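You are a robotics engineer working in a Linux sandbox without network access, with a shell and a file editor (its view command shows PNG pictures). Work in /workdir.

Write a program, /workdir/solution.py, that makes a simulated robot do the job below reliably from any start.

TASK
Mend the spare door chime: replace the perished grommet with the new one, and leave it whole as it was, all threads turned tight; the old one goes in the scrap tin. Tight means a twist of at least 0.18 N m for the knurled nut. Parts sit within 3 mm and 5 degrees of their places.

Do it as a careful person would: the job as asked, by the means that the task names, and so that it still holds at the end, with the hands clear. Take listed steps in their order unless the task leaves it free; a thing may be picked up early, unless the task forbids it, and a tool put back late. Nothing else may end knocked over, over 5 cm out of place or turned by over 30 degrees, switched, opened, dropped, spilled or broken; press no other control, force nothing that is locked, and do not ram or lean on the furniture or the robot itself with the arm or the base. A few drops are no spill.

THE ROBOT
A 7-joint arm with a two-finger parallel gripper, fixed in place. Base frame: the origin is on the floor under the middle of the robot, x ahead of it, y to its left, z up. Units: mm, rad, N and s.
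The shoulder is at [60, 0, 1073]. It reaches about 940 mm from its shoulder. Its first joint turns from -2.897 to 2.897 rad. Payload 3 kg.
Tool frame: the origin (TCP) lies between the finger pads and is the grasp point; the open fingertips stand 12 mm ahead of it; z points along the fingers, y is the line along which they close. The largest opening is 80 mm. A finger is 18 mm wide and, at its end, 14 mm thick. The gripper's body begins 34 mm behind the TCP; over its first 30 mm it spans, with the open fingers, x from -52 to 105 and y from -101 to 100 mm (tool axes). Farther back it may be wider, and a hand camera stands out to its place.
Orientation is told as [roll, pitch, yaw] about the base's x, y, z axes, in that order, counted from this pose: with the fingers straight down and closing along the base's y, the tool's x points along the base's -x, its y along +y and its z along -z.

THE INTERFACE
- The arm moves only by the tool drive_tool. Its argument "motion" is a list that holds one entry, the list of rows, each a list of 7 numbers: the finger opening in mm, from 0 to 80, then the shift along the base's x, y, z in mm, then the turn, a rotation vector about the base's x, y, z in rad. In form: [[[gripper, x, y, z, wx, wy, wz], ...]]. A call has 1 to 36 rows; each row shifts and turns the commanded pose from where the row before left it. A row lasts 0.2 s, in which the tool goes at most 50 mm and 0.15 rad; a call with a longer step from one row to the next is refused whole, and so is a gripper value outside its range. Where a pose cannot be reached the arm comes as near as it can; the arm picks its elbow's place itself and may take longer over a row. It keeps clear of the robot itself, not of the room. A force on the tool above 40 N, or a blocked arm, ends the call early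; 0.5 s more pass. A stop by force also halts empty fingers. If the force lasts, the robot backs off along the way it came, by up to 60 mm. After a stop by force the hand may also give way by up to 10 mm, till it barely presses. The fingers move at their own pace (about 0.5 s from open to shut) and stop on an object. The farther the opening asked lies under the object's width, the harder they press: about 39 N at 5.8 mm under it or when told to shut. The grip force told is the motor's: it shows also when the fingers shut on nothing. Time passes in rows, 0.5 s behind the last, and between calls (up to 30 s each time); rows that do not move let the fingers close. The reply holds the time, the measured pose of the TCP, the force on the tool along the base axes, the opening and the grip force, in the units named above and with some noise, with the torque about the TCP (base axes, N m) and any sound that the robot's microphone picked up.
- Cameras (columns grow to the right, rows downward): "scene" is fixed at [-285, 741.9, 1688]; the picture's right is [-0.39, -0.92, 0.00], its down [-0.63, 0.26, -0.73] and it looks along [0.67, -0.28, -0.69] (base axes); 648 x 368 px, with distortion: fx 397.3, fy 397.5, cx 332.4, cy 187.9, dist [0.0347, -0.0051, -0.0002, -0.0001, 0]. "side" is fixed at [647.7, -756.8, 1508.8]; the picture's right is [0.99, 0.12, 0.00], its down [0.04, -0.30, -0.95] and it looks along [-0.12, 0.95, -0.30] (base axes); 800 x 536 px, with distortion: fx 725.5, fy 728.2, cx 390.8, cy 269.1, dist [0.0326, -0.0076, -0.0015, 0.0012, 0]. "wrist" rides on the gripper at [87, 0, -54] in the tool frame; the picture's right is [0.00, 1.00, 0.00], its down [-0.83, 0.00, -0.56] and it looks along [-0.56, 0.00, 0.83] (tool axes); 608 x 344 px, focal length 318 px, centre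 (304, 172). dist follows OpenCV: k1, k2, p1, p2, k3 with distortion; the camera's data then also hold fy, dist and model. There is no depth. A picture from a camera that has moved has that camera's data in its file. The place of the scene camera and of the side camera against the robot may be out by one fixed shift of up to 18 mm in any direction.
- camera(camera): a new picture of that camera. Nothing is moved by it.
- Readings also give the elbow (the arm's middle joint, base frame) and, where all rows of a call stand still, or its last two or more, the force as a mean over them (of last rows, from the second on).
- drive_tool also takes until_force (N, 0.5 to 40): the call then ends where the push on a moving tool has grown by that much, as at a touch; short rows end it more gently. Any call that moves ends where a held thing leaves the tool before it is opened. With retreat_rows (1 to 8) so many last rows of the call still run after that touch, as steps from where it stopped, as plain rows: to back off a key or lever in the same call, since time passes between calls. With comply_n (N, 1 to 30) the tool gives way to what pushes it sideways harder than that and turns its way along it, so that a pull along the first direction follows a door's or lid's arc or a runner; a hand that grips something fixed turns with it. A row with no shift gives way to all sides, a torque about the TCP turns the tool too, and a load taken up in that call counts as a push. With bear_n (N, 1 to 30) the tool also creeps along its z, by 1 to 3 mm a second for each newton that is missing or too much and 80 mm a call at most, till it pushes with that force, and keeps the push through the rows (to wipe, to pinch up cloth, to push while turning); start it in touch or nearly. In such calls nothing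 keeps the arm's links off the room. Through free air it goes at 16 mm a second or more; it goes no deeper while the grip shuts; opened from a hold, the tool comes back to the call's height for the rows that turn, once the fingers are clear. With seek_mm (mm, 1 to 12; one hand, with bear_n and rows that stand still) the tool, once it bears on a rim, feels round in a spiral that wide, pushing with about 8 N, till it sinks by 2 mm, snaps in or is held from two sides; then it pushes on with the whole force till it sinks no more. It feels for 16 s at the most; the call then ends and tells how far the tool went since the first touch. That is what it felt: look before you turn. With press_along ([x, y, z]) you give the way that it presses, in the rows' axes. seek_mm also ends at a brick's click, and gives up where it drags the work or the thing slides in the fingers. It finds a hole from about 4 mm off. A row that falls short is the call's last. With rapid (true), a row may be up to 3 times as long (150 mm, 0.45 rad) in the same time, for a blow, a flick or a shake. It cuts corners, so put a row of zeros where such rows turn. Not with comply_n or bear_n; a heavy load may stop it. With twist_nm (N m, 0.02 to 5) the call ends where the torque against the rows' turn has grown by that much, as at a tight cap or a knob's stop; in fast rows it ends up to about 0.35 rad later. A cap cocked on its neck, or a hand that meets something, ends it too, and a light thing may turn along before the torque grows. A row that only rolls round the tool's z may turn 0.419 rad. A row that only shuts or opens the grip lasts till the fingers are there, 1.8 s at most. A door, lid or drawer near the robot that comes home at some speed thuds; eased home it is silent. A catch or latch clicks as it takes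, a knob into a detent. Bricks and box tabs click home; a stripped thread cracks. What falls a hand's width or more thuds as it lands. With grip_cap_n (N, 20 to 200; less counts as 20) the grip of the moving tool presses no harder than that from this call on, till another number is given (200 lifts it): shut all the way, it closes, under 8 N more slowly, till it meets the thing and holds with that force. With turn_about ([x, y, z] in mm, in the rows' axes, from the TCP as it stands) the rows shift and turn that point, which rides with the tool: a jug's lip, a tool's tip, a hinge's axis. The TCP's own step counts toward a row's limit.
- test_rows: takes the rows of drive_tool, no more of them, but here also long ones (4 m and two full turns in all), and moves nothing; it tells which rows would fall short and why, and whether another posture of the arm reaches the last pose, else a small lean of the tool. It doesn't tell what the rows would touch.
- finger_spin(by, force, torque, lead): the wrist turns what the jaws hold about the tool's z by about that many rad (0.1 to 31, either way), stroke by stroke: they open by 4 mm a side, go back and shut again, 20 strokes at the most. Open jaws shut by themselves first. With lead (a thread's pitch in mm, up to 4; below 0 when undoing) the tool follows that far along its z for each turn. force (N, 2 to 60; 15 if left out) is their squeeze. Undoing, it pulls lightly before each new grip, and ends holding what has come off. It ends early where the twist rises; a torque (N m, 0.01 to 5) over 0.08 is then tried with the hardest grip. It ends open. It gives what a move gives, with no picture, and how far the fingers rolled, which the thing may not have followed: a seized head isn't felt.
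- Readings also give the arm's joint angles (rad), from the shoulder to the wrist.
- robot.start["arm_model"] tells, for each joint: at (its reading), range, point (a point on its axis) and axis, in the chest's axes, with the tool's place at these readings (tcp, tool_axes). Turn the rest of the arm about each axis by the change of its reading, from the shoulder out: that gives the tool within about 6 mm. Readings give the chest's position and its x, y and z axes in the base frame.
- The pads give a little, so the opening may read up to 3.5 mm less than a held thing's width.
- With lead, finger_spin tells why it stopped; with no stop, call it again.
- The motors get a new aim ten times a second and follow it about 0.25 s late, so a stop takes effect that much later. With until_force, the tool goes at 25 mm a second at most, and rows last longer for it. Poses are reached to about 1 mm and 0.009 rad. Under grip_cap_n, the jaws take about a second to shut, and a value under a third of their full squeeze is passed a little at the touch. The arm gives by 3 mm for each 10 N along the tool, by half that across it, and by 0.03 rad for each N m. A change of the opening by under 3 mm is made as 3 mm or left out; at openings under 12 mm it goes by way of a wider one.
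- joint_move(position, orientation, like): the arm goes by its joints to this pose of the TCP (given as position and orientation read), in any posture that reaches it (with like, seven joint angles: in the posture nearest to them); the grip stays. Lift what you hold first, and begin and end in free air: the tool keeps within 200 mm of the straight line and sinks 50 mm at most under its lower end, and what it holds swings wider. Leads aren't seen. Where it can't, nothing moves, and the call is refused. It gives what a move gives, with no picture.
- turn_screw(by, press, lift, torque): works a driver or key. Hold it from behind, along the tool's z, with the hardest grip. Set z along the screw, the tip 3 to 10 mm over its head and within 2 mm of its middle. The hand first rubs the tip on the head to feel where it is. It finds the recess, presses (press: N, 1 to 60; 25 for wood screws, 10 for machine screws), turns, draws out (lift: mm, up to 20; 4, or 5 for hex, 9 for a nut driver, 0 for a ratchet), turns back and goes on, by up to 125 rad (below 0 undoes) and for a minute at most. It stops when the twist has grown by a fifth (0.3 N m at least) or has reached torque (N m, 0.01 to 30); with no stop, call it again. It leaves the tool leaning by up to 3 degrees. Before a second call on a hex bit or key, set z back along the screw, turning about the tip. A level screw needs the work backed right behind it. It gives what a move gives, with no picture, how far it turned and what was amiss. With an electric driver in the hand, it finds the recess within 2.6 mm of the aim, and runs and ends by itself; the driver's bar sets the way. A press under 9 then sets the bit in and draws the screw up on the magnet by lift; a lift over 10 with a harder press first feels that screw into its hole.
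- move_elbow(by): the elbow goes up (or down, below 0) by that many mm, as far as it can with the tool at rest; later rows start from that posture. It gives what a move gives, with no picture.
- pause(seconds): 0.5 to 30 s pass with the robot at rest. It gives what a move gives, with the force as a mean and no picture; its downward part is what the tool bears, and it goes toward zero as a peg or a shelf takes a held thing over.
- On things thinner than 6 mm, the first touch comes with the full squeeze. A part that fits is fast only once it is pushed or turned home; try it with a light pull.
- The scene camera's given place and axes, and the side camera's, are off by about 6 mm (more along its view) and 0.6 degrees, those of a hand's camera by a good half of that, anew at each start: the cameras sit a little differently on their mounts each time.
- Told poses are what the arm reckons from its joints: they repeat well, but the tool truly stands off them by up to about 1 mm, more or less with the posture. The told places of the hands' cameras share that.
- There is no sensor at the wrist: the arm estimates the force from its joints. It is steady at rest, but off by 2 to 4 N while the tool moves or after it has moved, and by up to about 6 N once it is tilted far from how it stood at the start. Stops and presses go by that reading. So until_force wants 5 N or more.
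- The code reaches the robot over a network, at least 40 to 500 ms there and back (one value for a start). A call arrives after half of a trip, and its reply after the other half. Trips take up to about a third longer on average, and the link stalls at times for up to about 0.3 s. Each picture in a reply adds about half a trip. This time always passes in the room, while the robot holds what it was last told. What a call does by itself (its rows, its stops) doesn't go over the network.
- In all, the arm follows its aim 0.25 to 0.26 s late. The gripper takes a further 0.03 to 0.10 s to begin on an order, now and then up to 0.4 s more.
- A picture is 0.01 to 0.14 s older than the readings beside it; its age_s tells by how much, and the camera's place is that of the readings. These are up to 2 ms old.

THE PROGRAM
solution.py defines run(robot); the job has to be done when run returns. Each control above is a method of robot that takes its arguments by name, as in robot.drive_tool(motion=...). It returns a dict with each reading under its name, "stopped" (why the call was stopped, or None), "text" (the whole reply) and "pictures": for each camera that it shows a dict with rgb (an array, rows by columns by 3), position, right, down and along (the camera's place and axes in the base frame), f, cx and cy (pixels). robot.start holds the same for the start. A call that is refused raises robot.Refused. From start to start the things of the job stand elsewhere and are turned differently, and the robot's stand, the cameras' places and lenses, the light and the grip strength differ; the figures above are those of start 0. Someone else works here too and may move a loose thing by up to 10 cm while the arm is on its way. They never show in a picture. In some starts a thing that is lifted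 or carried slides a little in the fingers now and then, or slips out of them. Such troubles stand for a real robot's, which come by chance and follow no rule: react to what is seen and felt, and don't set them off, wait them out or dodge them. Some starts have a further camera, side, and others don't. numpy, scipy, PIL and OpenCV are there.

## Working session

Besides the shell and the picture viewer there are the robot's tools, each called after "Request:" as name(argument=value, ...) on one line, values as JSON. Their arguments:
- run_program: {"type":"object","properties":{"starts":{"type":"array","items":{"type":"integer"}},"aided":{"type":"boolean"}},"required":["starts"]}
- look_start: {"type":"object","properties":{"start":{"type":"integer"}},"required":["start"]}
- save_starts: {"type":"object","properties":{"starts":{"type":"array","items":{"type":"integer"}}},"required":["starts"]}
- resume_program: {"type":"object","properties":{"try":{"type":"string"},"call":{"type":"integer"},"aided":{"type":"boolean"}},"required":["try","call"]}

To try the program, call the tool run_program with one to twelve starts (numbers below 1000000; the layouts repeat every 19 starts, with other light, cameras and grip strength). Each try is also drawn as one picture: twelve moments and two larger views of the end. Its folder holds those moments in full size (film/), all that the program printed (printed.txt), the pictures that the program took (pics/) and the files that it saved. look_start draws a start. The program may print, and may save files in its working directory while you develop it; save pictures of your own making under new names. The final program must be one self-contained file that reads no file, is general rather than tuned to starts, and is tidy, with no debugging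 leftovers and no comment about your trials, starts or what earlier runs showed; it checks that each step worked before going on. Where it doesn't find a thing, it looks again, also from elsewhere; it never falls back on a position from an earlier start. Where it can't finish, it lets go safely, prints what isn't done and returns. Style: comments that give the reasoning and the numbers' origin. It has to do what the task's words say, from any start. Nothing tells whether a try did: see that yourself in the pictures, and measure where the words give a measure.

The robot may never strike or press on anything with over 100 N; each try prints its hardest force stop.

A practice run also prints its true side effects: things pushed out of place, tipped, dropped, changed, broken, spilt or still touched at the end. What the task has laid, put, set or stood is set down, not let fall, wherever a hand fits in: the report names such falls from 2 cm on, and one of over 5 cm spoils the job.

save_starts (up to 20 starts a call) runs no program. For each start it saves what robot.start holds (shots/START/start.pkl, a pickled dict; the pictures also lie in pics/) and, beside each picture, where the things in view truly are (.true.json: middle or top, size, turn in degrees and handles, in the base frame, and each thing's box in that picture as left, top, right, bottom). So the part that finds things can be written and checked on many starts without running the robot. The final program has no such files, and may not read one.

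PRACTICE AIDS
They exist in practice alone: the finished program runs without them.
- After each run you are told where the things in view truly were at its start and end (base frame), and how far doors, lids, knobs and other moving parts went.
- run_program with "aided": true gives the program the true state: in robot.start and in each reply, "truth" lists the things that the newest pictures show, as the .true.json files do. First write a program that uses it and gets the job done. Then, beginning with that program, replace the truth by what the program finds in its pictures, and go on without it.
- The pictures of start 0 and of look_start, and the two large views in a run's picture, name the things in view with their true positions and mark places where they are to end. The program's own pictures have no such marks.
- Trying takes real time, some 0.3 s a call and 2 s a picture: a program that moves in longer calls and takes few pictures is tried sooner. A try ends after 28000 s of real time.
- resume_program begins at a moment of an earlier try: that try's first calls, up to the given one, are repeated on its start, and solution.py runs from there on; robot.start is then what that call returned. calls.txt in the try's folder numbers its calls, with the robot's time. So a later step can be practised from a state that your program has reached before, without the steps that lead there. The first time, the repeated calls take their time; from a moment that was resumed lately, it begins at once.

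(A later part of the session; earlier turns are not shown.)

```bash
cd /workdir/dev && cat src/c_parts.py src/d_bench.py
```

```text
# ----------------------------------------------------------------- the parts
# Tints as in View.tint, measured against the white of the cover. They held
# to 0.03 in colour and 0.3 in brightness under all the lights seen.

WHITE = (0., 0.02, -0.1)
WOOD = (0.17, -0.29, -0.3)
BRASS = (0.27, -1.04, -0.8)
STEEL = (0., 0.03, -0.5)
RED = (1.05, -0.13, -1.25)
TAN = (0.23, -0.32, -0.75)
BLACK = (0., 0.1, -1.3)
GREEN = (-0.39, -0.13, -0.95)


def likeness(tints, tint):
    """From 0 to 1: how much the tints look like the given one."""
    # Stronger colours vary more with shade and gloss.
    colour = 0.06 + 0.2 * np.hypot(tint[0], tint[1])
    off = (tints - np.float32(tint)) / np.float32((colour, colour, 0.7))
    return np.exp(-0.5 * (off ** 2).sum(-1))


def circle(radius, z, degrees):
    """Points on a level circle, and their tangents."""
    x, y = np.cos(np.radians(degrees)), np.sin(np.radians(degrees))
    return np.c_[radius * x, radius * y, 0 * x + z], np.c_[-y, x, 0 * x]


def sides(rectangle, z, spacing):
    points, normals = outline(rectangle, z, spacing)
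    return points, np.cross(UP, normals)


class Shape:
    """How a part looks and what room it takes, about its own middle.

    edges: lists of (points, tangents); inside, outside: points that have and
    that lack its tint; solids: clouds whose hulls it fills; grip: the middle
    of the place to hold it by (with the camera on its +x side), `grip_size`
    wide and high; gap: the room that the open fingers leave on each side.
    """
    round = through = False

    def __init__(self, size, tint, edges, inside, outside, solids,
                 grip=(0, 0, 0), grip_size=None, gap=5.):
        self.size, self.tint, self.solids = np.array(size, float), tint, solids
        self.grip = np.array(grip, float)
        self.grip_width, self.grip_height = grip_size or size[1:]
        self.opening = self.grip_width + 2 * gap
        self.points, self.tangents = map(np.vstack, zip(*edges))
        self.inside, self.outside = np.vstack(inside), np.vstack(outside)


class Round(Shape):
    """A short cylinder, drawn with its top and its x side to the camera."""
    round = True

    def __init__(self, diameter, height, tint, bevels, through=False):
        self.through = through      # a hole right through: either way up
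        r, z = diameter / 2, height / 2
        whole, near = np.arange(0, 360, 20), np.arange(-70, 71, 20)
        flanks = np.array([(0.1 * r, side * r, level * z)
                           for side in (-1, 1) for level in (-0.5, 0.5)])
        top, bottom = bevels        # how far inside each rim its edge is seen
        edges = [circle(r - top, z - top, whole),
                 circle(r - bottom, bottom - z, near), (flanks, [UP] * 4)]
        if through:
            edges.append(circle(3., z, whole[::3]))
        super().__init__(
            (diameter, diameter, height), tint, edges,
            [circle(0.7 * r, z, whole[::2])[0], circle(r, 0, near[1:-1])[0]],
            [circle(r + 3, z, near + 180)[0], circle(r + 3, -z, near)[0]],
            [np.vstack([circle(r, level, whole)[0] for level in (-z, z)])])


def block(rectangle, bottom, top):
    return np.vstack([corners(rectangle, bottom), corners(rectangle, top)])


def bar_shape(length, peg, tint):
    face = -length / 2, length / 2, -10, 10
    holes = [(points + (x, 0, 0), tangents) for x in (-peg, peg)
             for points, tangents in [circle(3.2, 3, np.arange(0, 360, 20))]]
    ends = [(np.array([(x, y, 3) for x in face[:2] for y in (-7, -3, 3, 7)]),
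             [(0, 1, 0)] * 8)]
    # Held in its middle, the hand's body would come down on the stud; and
    # opened wider, a finger would come down on a coil.
    return Shape((length, 20, 6), tint, [sides(face, 3, 8)] + holes + ends,
                 [outline(np.add(face, (3, -3, 4, -4)), 3, 12)[0]],
                 [outline(np.add(face, (-6, 6, -6, 6)), 0, 12)[0]],
                 [block(face, -3, 3)], grip=(-26, 0, 0), gap=3.2)


def cover_shape():
    shell, rib = SHELL_TOP - 45, RIB_TOP - 45       # its middle sits 45 high
    ends = np.array([(x, (stripe[2] + stripe[3]) / 2, shell)
                     for stripe in STRIPES for x in stripe[:2]])
    return Shape((184, 134, 60), WHITE,
                 [sides(stripe, shell, 30) for stripe in STRIPES]
                 + [sides(RIB, rib, 8), (ends, [(0, 1, 0)] * len(ends))],
                 [outline((-78, 78, -57, 57), shell, 20)[0]],
                 [outline((-54, 54, -15, 15), rib, 12)[0]],
                 [block(SHELL, -30, shell), block(RIB, shell, rib)],
                 grip=(0, 0, rib - 6), grip_size=(40, 12))


def tin_shape():
    rim = sides((-50, 50, -37.5, 37.5), 14, 7)
    straight = abs(rim[0][:, :2]).sum(1) < 78       # its corners are round
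    walls = [(-50, 50, -37.5, -34), (-50, 50, 34, 37.5),
             (-50, -46, -37.5, 37.5), (46, 50, -37.5, 37.5)]
    return Shape((100, 75, 28), GREEN, [(rim[0][straight], rim[1][straight])],
                 [outline((-44, 44, -31, 31), 14, 12)[0]],
                 [outline((-58, 58, -45, 45), 0, 12)[0]],
                 [block(wall, -14, 14) for wall in walls]
                 + [block((-50, 50, -37.5, 37.5), -14, -10)])


NUT = Round(26, 15, BRASS, (0.3, 0.3))      # without the 2 mm dome on its top
CAP = Round(16.4, 14, WHITE, (0.2, 0.9))
NEW, PERISHED, SOUND = (Round(26, 11, tint, (0.6, 0.6), through=True)
                        for tint in (RED, TAN, BLACK))
COVER, TIN = cover_shape(), tin_shape()
# name, shape, y of its middle, x of its pegs
BARS = (('long bar', bar_shape(160, 46, BRASS), -42., 46.),
        ('short bar', bar_shape(132, 38, STEEL), 42., 38.))


class Part:
    """A loose thing and where it was last seen; no centre while it is lost."""

    def __init__(self, name, shape, home=None):
        self.name, self.shape = name, shape
        self.home = None if home is None else np.array(home, float)
        self.centre, self.axes = self.home, np.eye(3)
        self.last_known = np.zeros(3)
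        # Where it seemed to be, from above and from between the fingers, while
        # it was at home. Going by these cancels the camera's small errors.
        self.home_seen = None

    @property
    def lean(self):
        return np.arccos(np.clip(self.axes[2, 2], -1, 1))

    @property
    def yaw(self):
        return np.arctan2(self.axes[1, 0], self.axes[0, 0])

    def is_home(self, high=2.5):
        """On its peg or stud, and not more than `high` mm above its seat."""
        return (self.centre is not None and self.home is not None
                and apart(self.centre, self.home) < 3.5 and self.lean < 0.2
                and -3 < self.centre[2] - self.home[2] < high
                and (self.shape.round or abs(self.yaw) < 0.05))

    def lose(self, near=None):
        self.last_known = self.centre if near is None else near
        self.centre = None


class Sight:
    """Finds the poses of shapes in views."""

    def __init__(self, views):
        spots = np.array([(x, y, SHELL_TOP) for x in (-80, 80)
                          for y in (-40, 0, 40)])
        self.white = np.median(np.vstack([
            sample(view.tint, pixels)[sample(view.clear, pixels) > 0.9]
            for view in views for pixels in [view.project(spots)]]), axis=0)
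        self.random = np.random.default_rng(0)

    def like(self, view, tint):
        if tint not in view.likeness:
            view.likeness[tint] = likeness(view.tint - self.white, tint)
        return view.likeness[tint]

    def rate(self, view, shape, centres, axes, blur):
        """How well each pose explains the view's edges and tints, 0 to 1."""
        if shape.round:
            toward, up = view.position - centres, axes[:, :, 2]
            up = up * np.where((toward * up).sum(1) < 0, -1, 1)[:, None]
            side = unit(np.cross(up, toward))
            axes = np.stack([np.cross(side, up), side, up], axis=2)
        origins = ((centres - view.position) @ view.axes)[:, None]
        turned = axes.transpose(0, 2, 1) @ view.axes

        def pixels(points):
            return view.pixels(origins + points @ turned)

        def mean(values, places, unseen):
            seen = sample(view.clear, places)
            return (values * seen + unseen * (1 - seen)).mean(1)

        places = pixels(shape.points)
        x, y = unit(pixels(shape.points + shape.tangents) - places).T
        xx, xy, yy = sample(view.edges(blur), places).T
        across = np.sqrt(abs(xx * y * y - 2 * xy * x * y + yy * x * x))
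        along = np.sqrt(abs(xx * x * x + 2 * xy * x * y + yy * y * y))
        # An edge half counts at a slope of 0.06: some 10 % in brightness.
        edge = np.maximum(across - along, 0).T
        edge = mean(edge / (edge + 0.06), places, 0.35)
        like = self.like(view, shape.tint)
        inside, outside = (mean(sample(like, places), places, 0.4) for places
                           in (pixels(shape.inside), pixels(shape.outside)))
        return 0.65 * edge + 0.35 * inside * (1 - 0.6 * outside)

    def fit(self, views, shape, centres, axes, spread, basis=np.eye(3)):
        """Best (rating, centre, axes) near the given poses.

        The best poses are bred with ever smaller changes, first on blurred
        edges, then on sharp ones. `spread` is the size of the first changes:
        three shifts and three turns, along and about the axes of `basis`.
        """
        centres, axes = np.reshape(centres, (-1, 3)), np.reshape(axes, (-1, 3, 3))
        for scale in 0.8 ** np.arange(17):
            blur = 2.5 if scale > 0.4 else 1.1
            rating = np.mean([self.rate(view, shape, centres, axes, blur)
                              for view in views], axis=0)
            best = np.argsort(-rating)[:20]
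            result = rating[best[0]], centres[best[0]], axes[best[0]]
            parents = np.resize(best, 320)
            change = self.random.normal(size=(320, 6)) * spread * scale
            change[:20] = 0
            centres = centres[parents] + change[:, :3] @ basis.T
            axes = turn(change[:, 3:] @ basis.T) @ axes[parents]
        return result


# ----------------------------------------------------------------- the bench

def grid(rectangle, z, spacing):
    x0, x1, y0, y1 = rectangle
    xs, ys = (np.linspace(a, b, int((b - a) / spacing) + 2)
              for a, b in ((x0, x1), (y0, y1)))
    return np.array([(x, y, z) for x in xs for y in ys])


def spot(x, y, half):
    return x - half, x + half, y - half, y + half


# Underside of the hand above its fingers (body, box, camera, wrist), in the
# tool frame; each lies some 2 mm higher in truth.
HAND = np.vstack([grid(field, z, 7.) for field, z in (
    ((-20, 20, -101, 101), -33), ((-33, 33, -101, 101), -50),
    ((-52, -25, -18, 18), -45), ((25, 60, -18, 18), -45),
    ((60, 105, -28, 28), -35), ((-55, 55, -55, 55), -100))])

# The bar is laid on the two rests on the board, far enough to the left that
# the fingers come down between them.
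RESTS, RESTS_TOP = [(x - 5, x + 5, -157, -109) for x in (-69, 0)], 24.
ON_RESTS = np.array([-35., -133., RESTS_TOP + 3])
PEG_TOP = 50.
FIXTURES = (
    [(BOARD, BOARD_TOP), (LABEL, BOARD_TOP + 0.1), (FLANGE, FLANGE_TOP),
     ((-88, 88, -63, 63), PLATE_TOP), (spot(73, -124, 3), 24.),     # a pin
     ((-33, 33, -10, 10), 45.), (spot(0, 0, 3), STUD_TOP)]          # coils
    + [(rest, RESTS_TOP) for rest in RESTS]
    + [(spot(x, 0, 3), 52.) for x in (-22, 22)]                     # plungers
    + [(spot(x, 0, 4), 26.) for x in (-50, 50)]                     # terminals
    + [(spot(x, y, 5), BOARD_TOP + 1) for x in (-114, 114) for y in (-151, 73)]
    + [(spot(x, y, 2.5), PEG_TOP) for _, _, y, peg in BARS for x in (-peg, peg)])


def hand_points(opening):
    fingers = [ndimage.zoom(finger.reshape(3, 2, 2, 3), (3, 2, 2, 1), order=1)
               for finger in finger_points(opening)]
    return np.vstack([HAND, np.reshape(fingers, (-1, 3))])


def disc(radius):
    return cv2.getStructuringElement(cv2.MORPH_ELLIPSE, (2 * radius + 1,) * 2)


class Bench:
    """A height map of the bench top and of all that stands on it."""

    CELL, CORNER, SHAPE = 2., np.array([-480., -340.]), (320, 480)
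    CLUTTER = 72.       # the most that is assumed of what is not wood

    def __init__(self, views, sight):
        self.parts = []
        rows, columns = np.indices(self.SHAPE)
        self.places = np.dstack([columns, rows]) * self.CELL + self.CORNER
        # A ray that ends on wood (or on the grommet or the tin, which are
        # mapped as parts) has passed through empty space.
        bare = [view.clear * cv2.medianBlur(np.max(
            [sight.like(view, tint) for tint in (WOOD, RED, GREEN)], axis=0), 5)
            for view in views]
        self.ground = np.zeros(self.SHAPE, np.float32)
        for z in np.arange(0., self.CLUTTER, 6.):
            level = np.dstack([self.places, 0 * rows + z])
            empty = np.max([sample(mask, view.project(level))
                            for mask, view in zip(bare, views)], axis=0) > 0.3
            # Tools lie on the bench: what is free up to 24 mm is free above.
            self.ground[~empty & ((z < 25) | (self.ground > 0))] = z + 6
        # Specks go, and so does a rim of 2 mm that blur and shadow have added.
        self.ground = cv2.dilate(cv2.erode(self.ground, disc(3)), disc(2))
        # Before the first row that is mostly wood, the bench has ended.
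        beside = abs(self.places[0, :, 0]) < 200
        front = ((self.ground[:, beside] == 0).mean(1) > 0.6).argmax()
        self.ground[:front + 14] = 0
        board = self.footprint(corners(np.add(BOARD, (-12, 12, -12, 12))))
        self.ground[board] = 0
        self.known = (self.ground == 0) & (rows >= front)
        for field, top in FIXTURES:
            self.paint(self.ground, corners(field, top))

    def cells(self, points):
        return (points[..., :2] - self.CORNER) / self.CELL

    def footprint(self, cloud):
        mask = np.zeros(self.SHAPE, np.uint8)
        hull = cv2.convexHull(self.cells(cloud).round().astype(np.int32))
        return cv2.fillConvexPoly(mask, hull, 1) > 0

    def paint(self, heights, cloud):
        np.maximum(heights, self.footprint(cloud) * cloud[:, 2].max(),
                   out=heights, casting='unsafe')

    def heights(self, without=None, margin=0.):
        heights = self.ground.copy()
        for part in self.parts:
            if part is not without and part.centre is not None:
                for solid in part.shape.solids:
                    self.paint(heights, part.centre + solid @ part.axes.T)
        return cv2.dilate(heights, disc(int(margin / self.CELL)))

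    def under(self, heights, points):
        return sample(heights, self.cells(points))

    def clearance(self, heights, cloud, positions, axes):
        """Least height over the map of a tool-frame cloud, at each pose."""
        points = positions[:, None] + cloud @ axes.transpose(0, 2, 1)
        return (points[..., 2] - self.under(heights, points)).min(1)

    def in_sight(self, heights, camera, target):
        line = target + np.outer(np.arange(10., 130., 4.), unit(camera - target))
        return (line[:, 2] > self.under(heights, line) - 2).all()

    def room(self, heights, kept_free=()):
        """How far each cell is from any step, any clutter and the edge."""
        flat = cv2.morphologyEx(heights, cv2.MORPH_GRADIENT, disc(1)) == 0
        flat &= self.known & (heights <= BOARD_TOP)
        for cloud in kept_free:
            flat &= ~self.footprint(cloud)
        return ndimage.distance_transform_edt(flat).astype('f4') * self.CELL
```

```bash
cd /workdir/dev && cat src/e_hand.py
```

```text
# ------------------------------------------------- looking, taking, laying down

class Hold:
    """How a part sits in the fingers, which centre it and square it up."""

    def __init__(self, centre, axes, position, tool):
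        self.offset = (centre - position) @ tool * (1, 0, 1)    # tool frame
        along, _, up = axes.T @ tool
        # The tilt of the hand at which the part is upright.
        self.tilt = np.arctan2(up[0], -up[2])
        # The hand's yaw less the part's.
        self.yaw = np.pi * (along @ attitude(0., self.tilt)[0] < 0)
        self.axes = attitude(self.yaw, self.tilt).T

    def pose(self, centre, yaw, tilt):
        """The tool pose that brings the part's middle to `centre`."""
        return centre - attitude(yaw, tilt) @ self.offset, yaw, tilt

    def level_pose(self, centre, yaw):
        """The same for a part that is to lie level at a yaw of its own."""
        return self.pose(centre, yaw + self.yaw, self.tilt)


class Worker:
    """Finds, takes and lays down parts, keeping the hand clear of the rest."""

    TILTS = (-0.3, 0.8)     # beyond them the camera or the body meets the bench
    UPRIGHT = 0.3           # a round part that leans less falls onto its end
    FOUND = 0.48            # rating from which a part counts as seen
    HOVER = 35.             # a part is looked at from this far above its grip
    # Where to look to see the whole working area: (x, y, z), yaw, tilt, range.
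    ROUND = (((-230, -90, 0), 90, 0.2, 360), ((-170, -60, 20), 20, 0., 300),
             ((0, -90, 20), 90, 0.3, 330), ((230, -90, 0), 90, 0.2, 360),
             ((160, -60, 20), 170, 0.2, 320), ((0, 40, 20), 170, 0.5, 320))

    def __init__(self, robot):
        self.robot, self.arm = robot, Arm(robot)
        self.bench = self.sight = self.held = self.hold = None
        self.kept_free = {}

    # -- moving

    def load(self):
        """The hand and what it holds, as points in the tool frame."""
        clouds = [hand_points(self.arm.width)]
        if self.held:
            x, y, z = self.held.shape.size / 2
            for level in (-z, z):
                face = grid((-x, x, -y, y), level, 5.)
                clouds.append(self.hold.offset + face @ self.hold.axes.T)
        return np.vstack(clouds)

    def route(self, position, yaw, tilt):
        """Up, across and down; low, so that nothing could fall far."""
        arm = self.arm
        start = np.array([*arm.aim, arm.yaw, arm.tilt])
        end = np.array([*position, arm.unwind(position, yaw), tilt])
        legs = int(max(apart(start, end) / 40, abs(end[3] - start[3]) / 0.4)) + 1
        way = np.linspace(start, end, 10 * legs + 1)
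        if self.bench:
            short = 10 - self.bench.clearance(
                self.bench.heights(self.held, 6), self.load(), way[:, :3],
                np.array([attitude(*angles) for angles in way[:, 3:]]))
            # Both ends of a leg lie as high as its highest obstacle asks.
            way[:, 2] = np.maximum(way[:, 2], ndimage.maximum_filter1d(
                way[:, 2] + short, 21))
        return [(pose[:3], *pose[3:]) for pose in (*way[::10], end)]

    def travel(self, route):
        """Follow a route; its corners are stops, so that none is cut."""
        for poses in (route[:1], route[1:-1], route[-1:]):
            position, yaw, tilt = poses[-1]
            if max(*abs(position - self.arm.aim), 100 * abs(yaw - self.arm.yaw),
                   100 * abs(tilt - self.arm.tilt)) > 0.2:
                self.arm.follow(poses, step=20. if self.held else 45.)

    def go(self, position, yaw, tilt):
        self.travel(self.route(position, yaw, tilt))

    def within_reach(self, position, yaw, tilt):
        """A quick test; the arm's own one has the last word."""
        # The wrist lies 207 mm up the tool and 88 mm out from the last joint;
        # it was found to get no farther than about 715 mm from the shoulder.
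        arm = self.arm
        out = position - arm.frame.from_base(SHOULDER)
        up = -attitude(yaw, tilt)[:, 2]
        wrist = out + 207 * up - 88 * unit(out - up * (out @ up))
        middle = arm.bearing(position) + arm.YAW_MIDDLE
        return np.linalg.norm(wrist) < 715 and abs(wrap(yaw - middle)) < 2.72

    def can_visit(self, *poses):
        """Whether the arm can come down to each of these poses in turn."""
        route = []
        for position, yaw, tilt in poses:
            route += [(position + UP * z, self.arm.unwind(position, yaw), tilt)
                      for z in (self.HOVER, 0)]
        return self.arm.can_reach(route)

    # -- looking

    def look_at(self, target, yaw, tilt, distance):
        """A view of the target, from as near the wished side as is in reach."""
        sight = unit(np.array([-0.45, 0., 0.89]))   # passes above the fingers
        for swing, lower in ((0, 0), (0, 0.3), (0.3, 0.3), (0.6, 0.5)):
            angles = (yaw + swing * wrap(self.arm.bearing(target) - yaw),
                      max(tilt - lower, -0.3))
            position = target - attitude(*angles) @ (LENS + sight * distance)
            if self.bench and self.bench.clearance(
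                    self.bench.heights(self.held, 4), self.load(),
                    position[None], attitude(*angles)[None]) < 8:
                continue
            route = self.route(position, *angles)
            if self.arm.can_reach(route):
                self.travel(route)
                return [self.arm.look()]
        return []

    def look_round(self, stations):
        for target, yaw, tilt, distance in stations:
            yield from self.look_at(np.array(target, float), np.radians(yaw),
                                    tilt, distance)

    def spot_in(self, view, part):
        """The likeliest places of a lost part in one view, best first."""
        bench, shape = self.bench, part.shape
        stride = 2 if shape.round else 3
        floor = bench.heights(part, 4)[::stride, ::stride]
        usable = bench.known[::stride, ::stride]
        feet = np.dstack([bench.places[::stride, ::stride], floor])[usable]
        for other in bench.parts:       # the caps all look the same
            if other.shape is shape and other is not part \
                    and other.centre is not None:
                feet = feet[np.linalg.norm((feet - other.centre)[:, :2], axis=1)
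                            > shape.size[0] * 0.7]
        if shape.round:     # on end, or on its side in four directions
            stances = [(np.eye(3), shape.size[2] / 2)] + [
                (about_z(yaw) @ turn([0, np.pi / 2, 0]), shape.size[0] / 2)
                for yaw in np.arange(4) * np.pi / 4]
        else:
            stances = [(about_z(yaw), shape.size[2] / 2)
                       for yaw in np.arange(24) * np.pi / 24]
        seeds = []
        like = view.clear * self.sight.like(view, shape.tint)
        for axes, rise in stances:
            centres = feet + UP * rise
            probes = shape.inside[::len(shape.inside) // 4] @ axes.T
            centres = centres[sample(like, view.project(
                centres[:, None] + probes)).mean(1) > 0.25]
            if len(centres):
                rating = self.sight.rate(view, shape, centres, np.tile(
                    axes, (len(centres), 1, 1)), 2.5)
                seeds += [(rating[i], centres[i], axes)
                          for i in np.argsort(-rating)[:40]]
        spread = ((2, 2, 0.5, 0.15, 0.15, 0) if shape.round
                  else (3, 3, 0.5, 0, 0, 0.05))
        found = []
        for _, centre, axes in sorted(seeds, key=lambda seed: -seed[0]):
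            if len(found) < 5 and all(apart(centre, fit[1]) > shape.size[1]
                                      for fit in found):
                found.append(self.sight.fit([view], shape, centre, axes, spread))
        return sorted(found, key=lambda fit: -fit[0])

    def examine(self, part, centre, axes):
        """Look closely from three sides; True if the part is there."""
        shape, heights = part.shape, self.bench.heights(part)
        distance = 150 + shape.size[0] * 0.7
        views = []
        for yaws in ((90, 60, 120), (170, 200, 140), (10, -15, 40)):
            for yaw, tilt in [(y, t) for t in (0., 0.35) for y in np.radians(yaws)]:
                lens = centre - attitude(yaw, tilt) @ (-0.45, 0, 0.89) * distance
                if self.bench.in_sight(heights, lens, centre):
                    views += self.look_at(centre, yaw, tilt, distance)
                    break
        if len(views) < 2:
            views += self.look_at(centre, FACING, 0.5, distance)
        if not views:
            return False
        if shape.round:
            seeds = np.vstack([[axes], Rotation.random(299, 0).as_matrix()])
            spread = 3, 3, 3, 0.2, 0.2, 0
        else:
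            seeds, spread = axes[None], (4, 4, 4, 0.08, 0.08, 0.08)
        _, centre, axes = self.sight.fit(
            views, shape, np.tile(centre, (len(seeds), 1)), seeds, spread)
        rating, centre, axes = self.sight.fit(views, shape, centre, axes,
                                              np.multiply(spread, 0.4))
        if rating < self.FOUND:
            return False
        if shape.round:
            axes = self.right_way_up(views, shape, centre, axes)
        elif abs(wrap(np.arctan2(axes[1, 0], axes[0, 0]) - part.yaw)) > np.pi / 2:
            axes = axes @ about_z(np.pi)
        part.centre, part.axes = centre, axes
        floor = float(self.bench.under(heights, centre))
        if part.lean < 0.2 and abs(centre[2] - shape.size[2] / 2 - floor) < 2.5:
            # It lies flat: that is known better than it can be seen.
            part.centre = at_height(centre, floor + shape.size[2] / 2)
            part.axes = about_z(part.yaw)
        return True

    def right_way_up(self, views, shape, centre, axes):
        """A round part's axes, with z pointing away from its blind hole."""
        flipped = axes * (1, -1, -1)
        if shape.through:
            return axes if axes[2, 2] > 0 else flipped
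        votes = 0.
        for view in views:
            facing = unit(view.position - centre) @ axes[:, 2]
            middle, ring = (np.median(sample(view.tint, view.project(
                centre + circle(radius, np.sign(facing) * shape.size[2] / 2,
                                np.arange(0, 360, 30))[0] @ axes.T))[:, 2])
                for radius in (1., 0.33 * shape.size[0]))
            # A hole is darker than the face round it by over a third.
            hole = ring - middle > 0.35
            votes += facing * abs(facing) * (-2 if hole else 1)
        return axes if votes > 0 else flipped

    def search(self, part, views=()):
        """Find a lost part: near where it was, then all over the bench."""
        near = at_height(part.last_known, min(part.last_known[2], 40))
        stations = [(near, yaw, 0.3, 260) for yaw in (90, 170, 10)]
        tried = []
        for source in (views, self.look_round(stations + list(self.ROUND) * 2)):
            for view in source:
                for rating, centre, axes in self.spot_in(view, part)[:2]:
                    if rating > self.FOUND and all(
                            apart(centre, place) > 8 for place in tried):
                        tried.append(centre)
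                        if self.examine(part, centre, axes):
                            return
        raise Trouble(f'the {part.name} is nowhere to be seen')

    def still_there(self, part, view, least=FOUND):
        """Look for a part at about its place, and correct that by the view."""
        spread = 2, 2, 0, 0, 0, 0 if part.shape.round else 0.02
        rating, centre, axes = self.sight.fit([view], part.shape, part.centre,
                                              part.axes, spread)
        if rating > least:
            part.centre, part.axes = centre, axes
        return rating > least

    def expect(self, part, view):
        """The same, where the part has to count as lost if it is not seen."""
        if not self.still_there(part, view):
            part.lose()
            raise Trouble(f'the {part.name} is not where it should be')

    # -- taking

    def grasps(self, part, goals=()):
        """Poses that grip the part, the best first.

        `goals` are (middle, yaw) pairs, one of which has to be reachable with
        the grip; the first that is comes with the pose.
        """
        shape, bench, up = part.shape, self.bench, part.axes[:, 2]
        tilts = np.arange(self.TILTS[0], self.TILTS[1] + 0.01, 0.1)
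        liked = FACING
        if not shape.round:
            # Taken the same way each time, it goes back most exactly.
            liked = part.yaw + np.pi
            yaws = liked, part.yaw
        elif self.UPRIGHT < part.lean < np.pi - self.UPRIGHT:
            yaws = np.arctan2(up[1], up[0]) + np.array([0, np.pi])
        else:
            yaws = np.radians(np.arange(0, 360, 15))
        cloud = hand_points(shape.opening)
        tight, wide = bench.heights(part), bench.heights(part, 4)
        options = []
        for yaw in yaws:
            side = -np.sign(np.cos(yaw - part.yaw))
            grip = part.centre + part.axes @ (shape.grip * (side, 1, 1))
            tools = np.array([attitude(yaw, tilt) for tilt in tilts])
            # The tips reach down to the part's underside, or nearly.
            places = grip - tools[:, :, 2] * (TIPS - shape.grip_height / 2)
            lifts = np.maximum(
                0.8 - bench.clearance(tight, cloud, places, tools), 0.5)
            places = places + np.outer(lifts, UP)
            crowded = bench.clearance(wide, cloud, places, tools) < 0
            for tilt, tool, place, lift, near in zip(
                    tilts, tools, places, lifts, crowded):
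                x, _, z = (grip - place) @ tool
                if (abs(x) > 5 or z > TIPS - 1
                        or not self.within_reach(place, yaw, tilt)):
                    continue
                hold = Hold(part.centre, part.axes, place, tool)
                goal = next((goal for goal in goals if self.has_room(
                    cloud, tight, hold.level_pose(*goal))), None)
                if goals and goal is None:
                    continue
                # Lean that laying it down could not take out costs most.
                left = abs(hold.tilt - np.clip(hold.tilt, *self.TILTS))
                cost = (4 * max(left - 0.2, 0) + abs(hold.tilt)
                        + 0.5 * abs(tilt) + 0.05 * lift + 0.3 * near
                        + 0.1 * abs(wrap(yaw - liked)))
                options.append((cost, (place, yaw, tilt), hold, goal))
        return [option[1:] for option in sorted(options, key=lambda o: o[0])]

    def has_room(self, cloud, heights, pose):
        position, yaw, tilt = pose
        return self.within_reach(*pose) and self.bench.clearance(
            heights, cloud, position[None], attitude(yaw, tilt)[None]) > -0.5

    def reach_for(self, part, goals=()):
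        """Bring the open fingers round a part; gives the goal chosen."""
        arm, at_home = self.arm, part.is_home()
        for _ in range(3):
            for pose, hold, goal in self.grasps(part, goals)[:12]:
                if self.can_visit(pose, *([hold.level_pose(*goal)] if goal else [])):
                    break
            else:
                part.lose()
                raise Trouble(f'the hand cannot get at the {part.name}')
            position, yaw, tilt = pose
            self.go(position + UP * self.HOVER, yaw, tilt)
            arm.set_fingers(part.shape.opening)
            expected = part.centre
            self.expect(part, arm.look())
            if apart(part.centre, expected) < 3:
                break
        from_above = part.centre
        position = position + part.centre - expected
        arm.shift(position + UP * 15 - arm.aim)
        if arm.feel_to(position[2], step=4.):
            if arm.position[2] > position[2] + 2.5:
                part.lose()
                raise Trouble(f'a finger met something beside the {part.name}')
            arm.shift(UP * 0.5)
        # Much of it is hidden now; if it has gone, the grip will tell.
        self.still_there(part, arm.look(), 0.42)
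        if at_home and part.home_seen is None:
            part.home_seen = from_above, part.centre, pose
        return goal

    def close_on(self, part):
        arm = self.arm
        # The full grip would squash a grommet by 6 mm, and its hole with it.
        arm.set_fingers(0., gently=part.shape.through)
        # Rigid parts read up to 1 mm under their width, rubber up to 4.
        if not -5.5 < arm.width - part.shape.grip_width < 1.5:
            width = arm.width
            arm.set_fingers(part.shape.opening)
            part.lose()
            raise Trouble(f'the fingers closed to {width} mm on the {part.name}')
        arm.held_width, self.held = arm.width, part
        self.hold = Hold(part.centre, part.axes, arm.position, arm.axes)

    def see_hold(self):
        """Look whether the held part has slid; if so, correct the hold."""
        arm, shape = self.arm, self.held.shape
        views = [View(arm.look().picture, arm.frame)]
        position, tool = arm.position, arm.axes
        before = position + tool @ self.hold.offset, tool @ self.hold.axes
        still, moved = (
            self.sight.fit(views, shape, *before, spread, tool) for spread in (
                (0, 0, 0.3, 0, 0.01, 0), (0 if shape.round else 1.5, 0, 4, 0, 0.06, 0)))
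        slid = moved[0] > still[0] + 0.05
        if slid:
            self.hold = Hold(*moved[1:], position, tool)
        return slid, still, moved

    def take(self, part, goals=()):
        """Grip a part and ease it off whatever it sits on."""
        goal = self.reach_for(part, goals)
        self.close_on(part)
        # A cap takes up to 25 N, for which the arm gives by some 12 mm.
        self.arm.shift(UP * 20, step=3., give=20.)
        return goal

    # -- laying down

    def let_go(self, centre):
        """Open the fingers round a part that should now be at `centre`."""
        part, arm = self.held, self.arm
        part.centre = at_height(arm.position + arm.axes @ self.hold.offset, centre[2])
        part.axes = arm.axes @ self.hold.axes
        part.axes, self.held = about_z(part.yaw), None
        arm.set_fingers(part.shape.opening)

    def free_places(self, part):
        """Places on bare wood for a small part, the best first."""
        bench = self.bench
        heights = bench.heights(part)
        room = bench.room(heights, self.kept_free.values())[::4, ::4]
        places = np.dstack([bench.places, heights])[::4, ::4]
        out, way = (np.linalg.norm((places - point)[..., :2], axis=2) for point in (
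            self.arm.frame.from_base(SHOULDER), self.arm.aim - (0, 50, 0)))
        cost = way + 8 * np.maximum(34 - room, 0) + 3 * np.maximum(out - 700, 0)
        usable = room > part.shape.size[0] / 2 + 7
        return places[usable][np.argsort(cost[usable])]

    def round_pose(self, centre):
        """A tool pose that stands the held round part at `centre`, or None."""
        shape, hold = self.held.shape, self.hold
        cloud = hand_points(shape.opening)
        tilt = np.clip(hold.tilt, *self.TILTS)
        lean = abs(hold.tilt - tilt)
        radius, _, half = shape.size / 2
        centre = centre + UP * (radius * np.sin(lean) + half * abs(np.cos(lean)) - half)
        # If the fingertips land first, the part drops the last bit.
        heights = self.bench.heights(self.held, 4) - 4 - 6 * np.sin(lean)
        for swing in sorted(np.radians(np.arange(-165, 181, 15)), key=abs):
            pose = hold.pose(centre, FACING + swing, tilt)
            if self.has_room(cloud, heights, pose) and self.can_visit(pose):
                return pose
        return None

    def lay(self, centre, pose):
        """Set the held part down by touch; False if something is in the way."""
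        arm, part, hold = self.arm, self.held, self.hold
        position, yaw, tilt = pose
        self.go(position + UP * 18, yaw, tilt)
        self.see_hold()
        # The arm gives by some 3 mm before it feels the touch.
        arm.feel_to(position[2] - 9)
        # A part that has slid in the fingers lands early, by up to its height.
        if arm.position[2] > position[2] + 12:
            return False
        self.let_go(centre)
        arm.shift(UP * self.HOVER, step=10.)
        if abs(hold.tilt - tilt) > 0.1 or not self.still_there(part, arm.look()):
            part.lose()
        return True

    def park(self):
        """Stand the held round part on a free place."""
        part, blocked = self.held, []
        for place in self.free_places(part)[:400:4]:
            if all(apart(place, other) > 40 for other in blocked):
                centre = place + UP * part.shape.size[2] / 2
                pose = self.round_pose(centre)
                if pose and self.lay(centre, pose):
                    return
                blocked.append(place)
        raise Trouble(f'there is no free place for the {part.name}')
```

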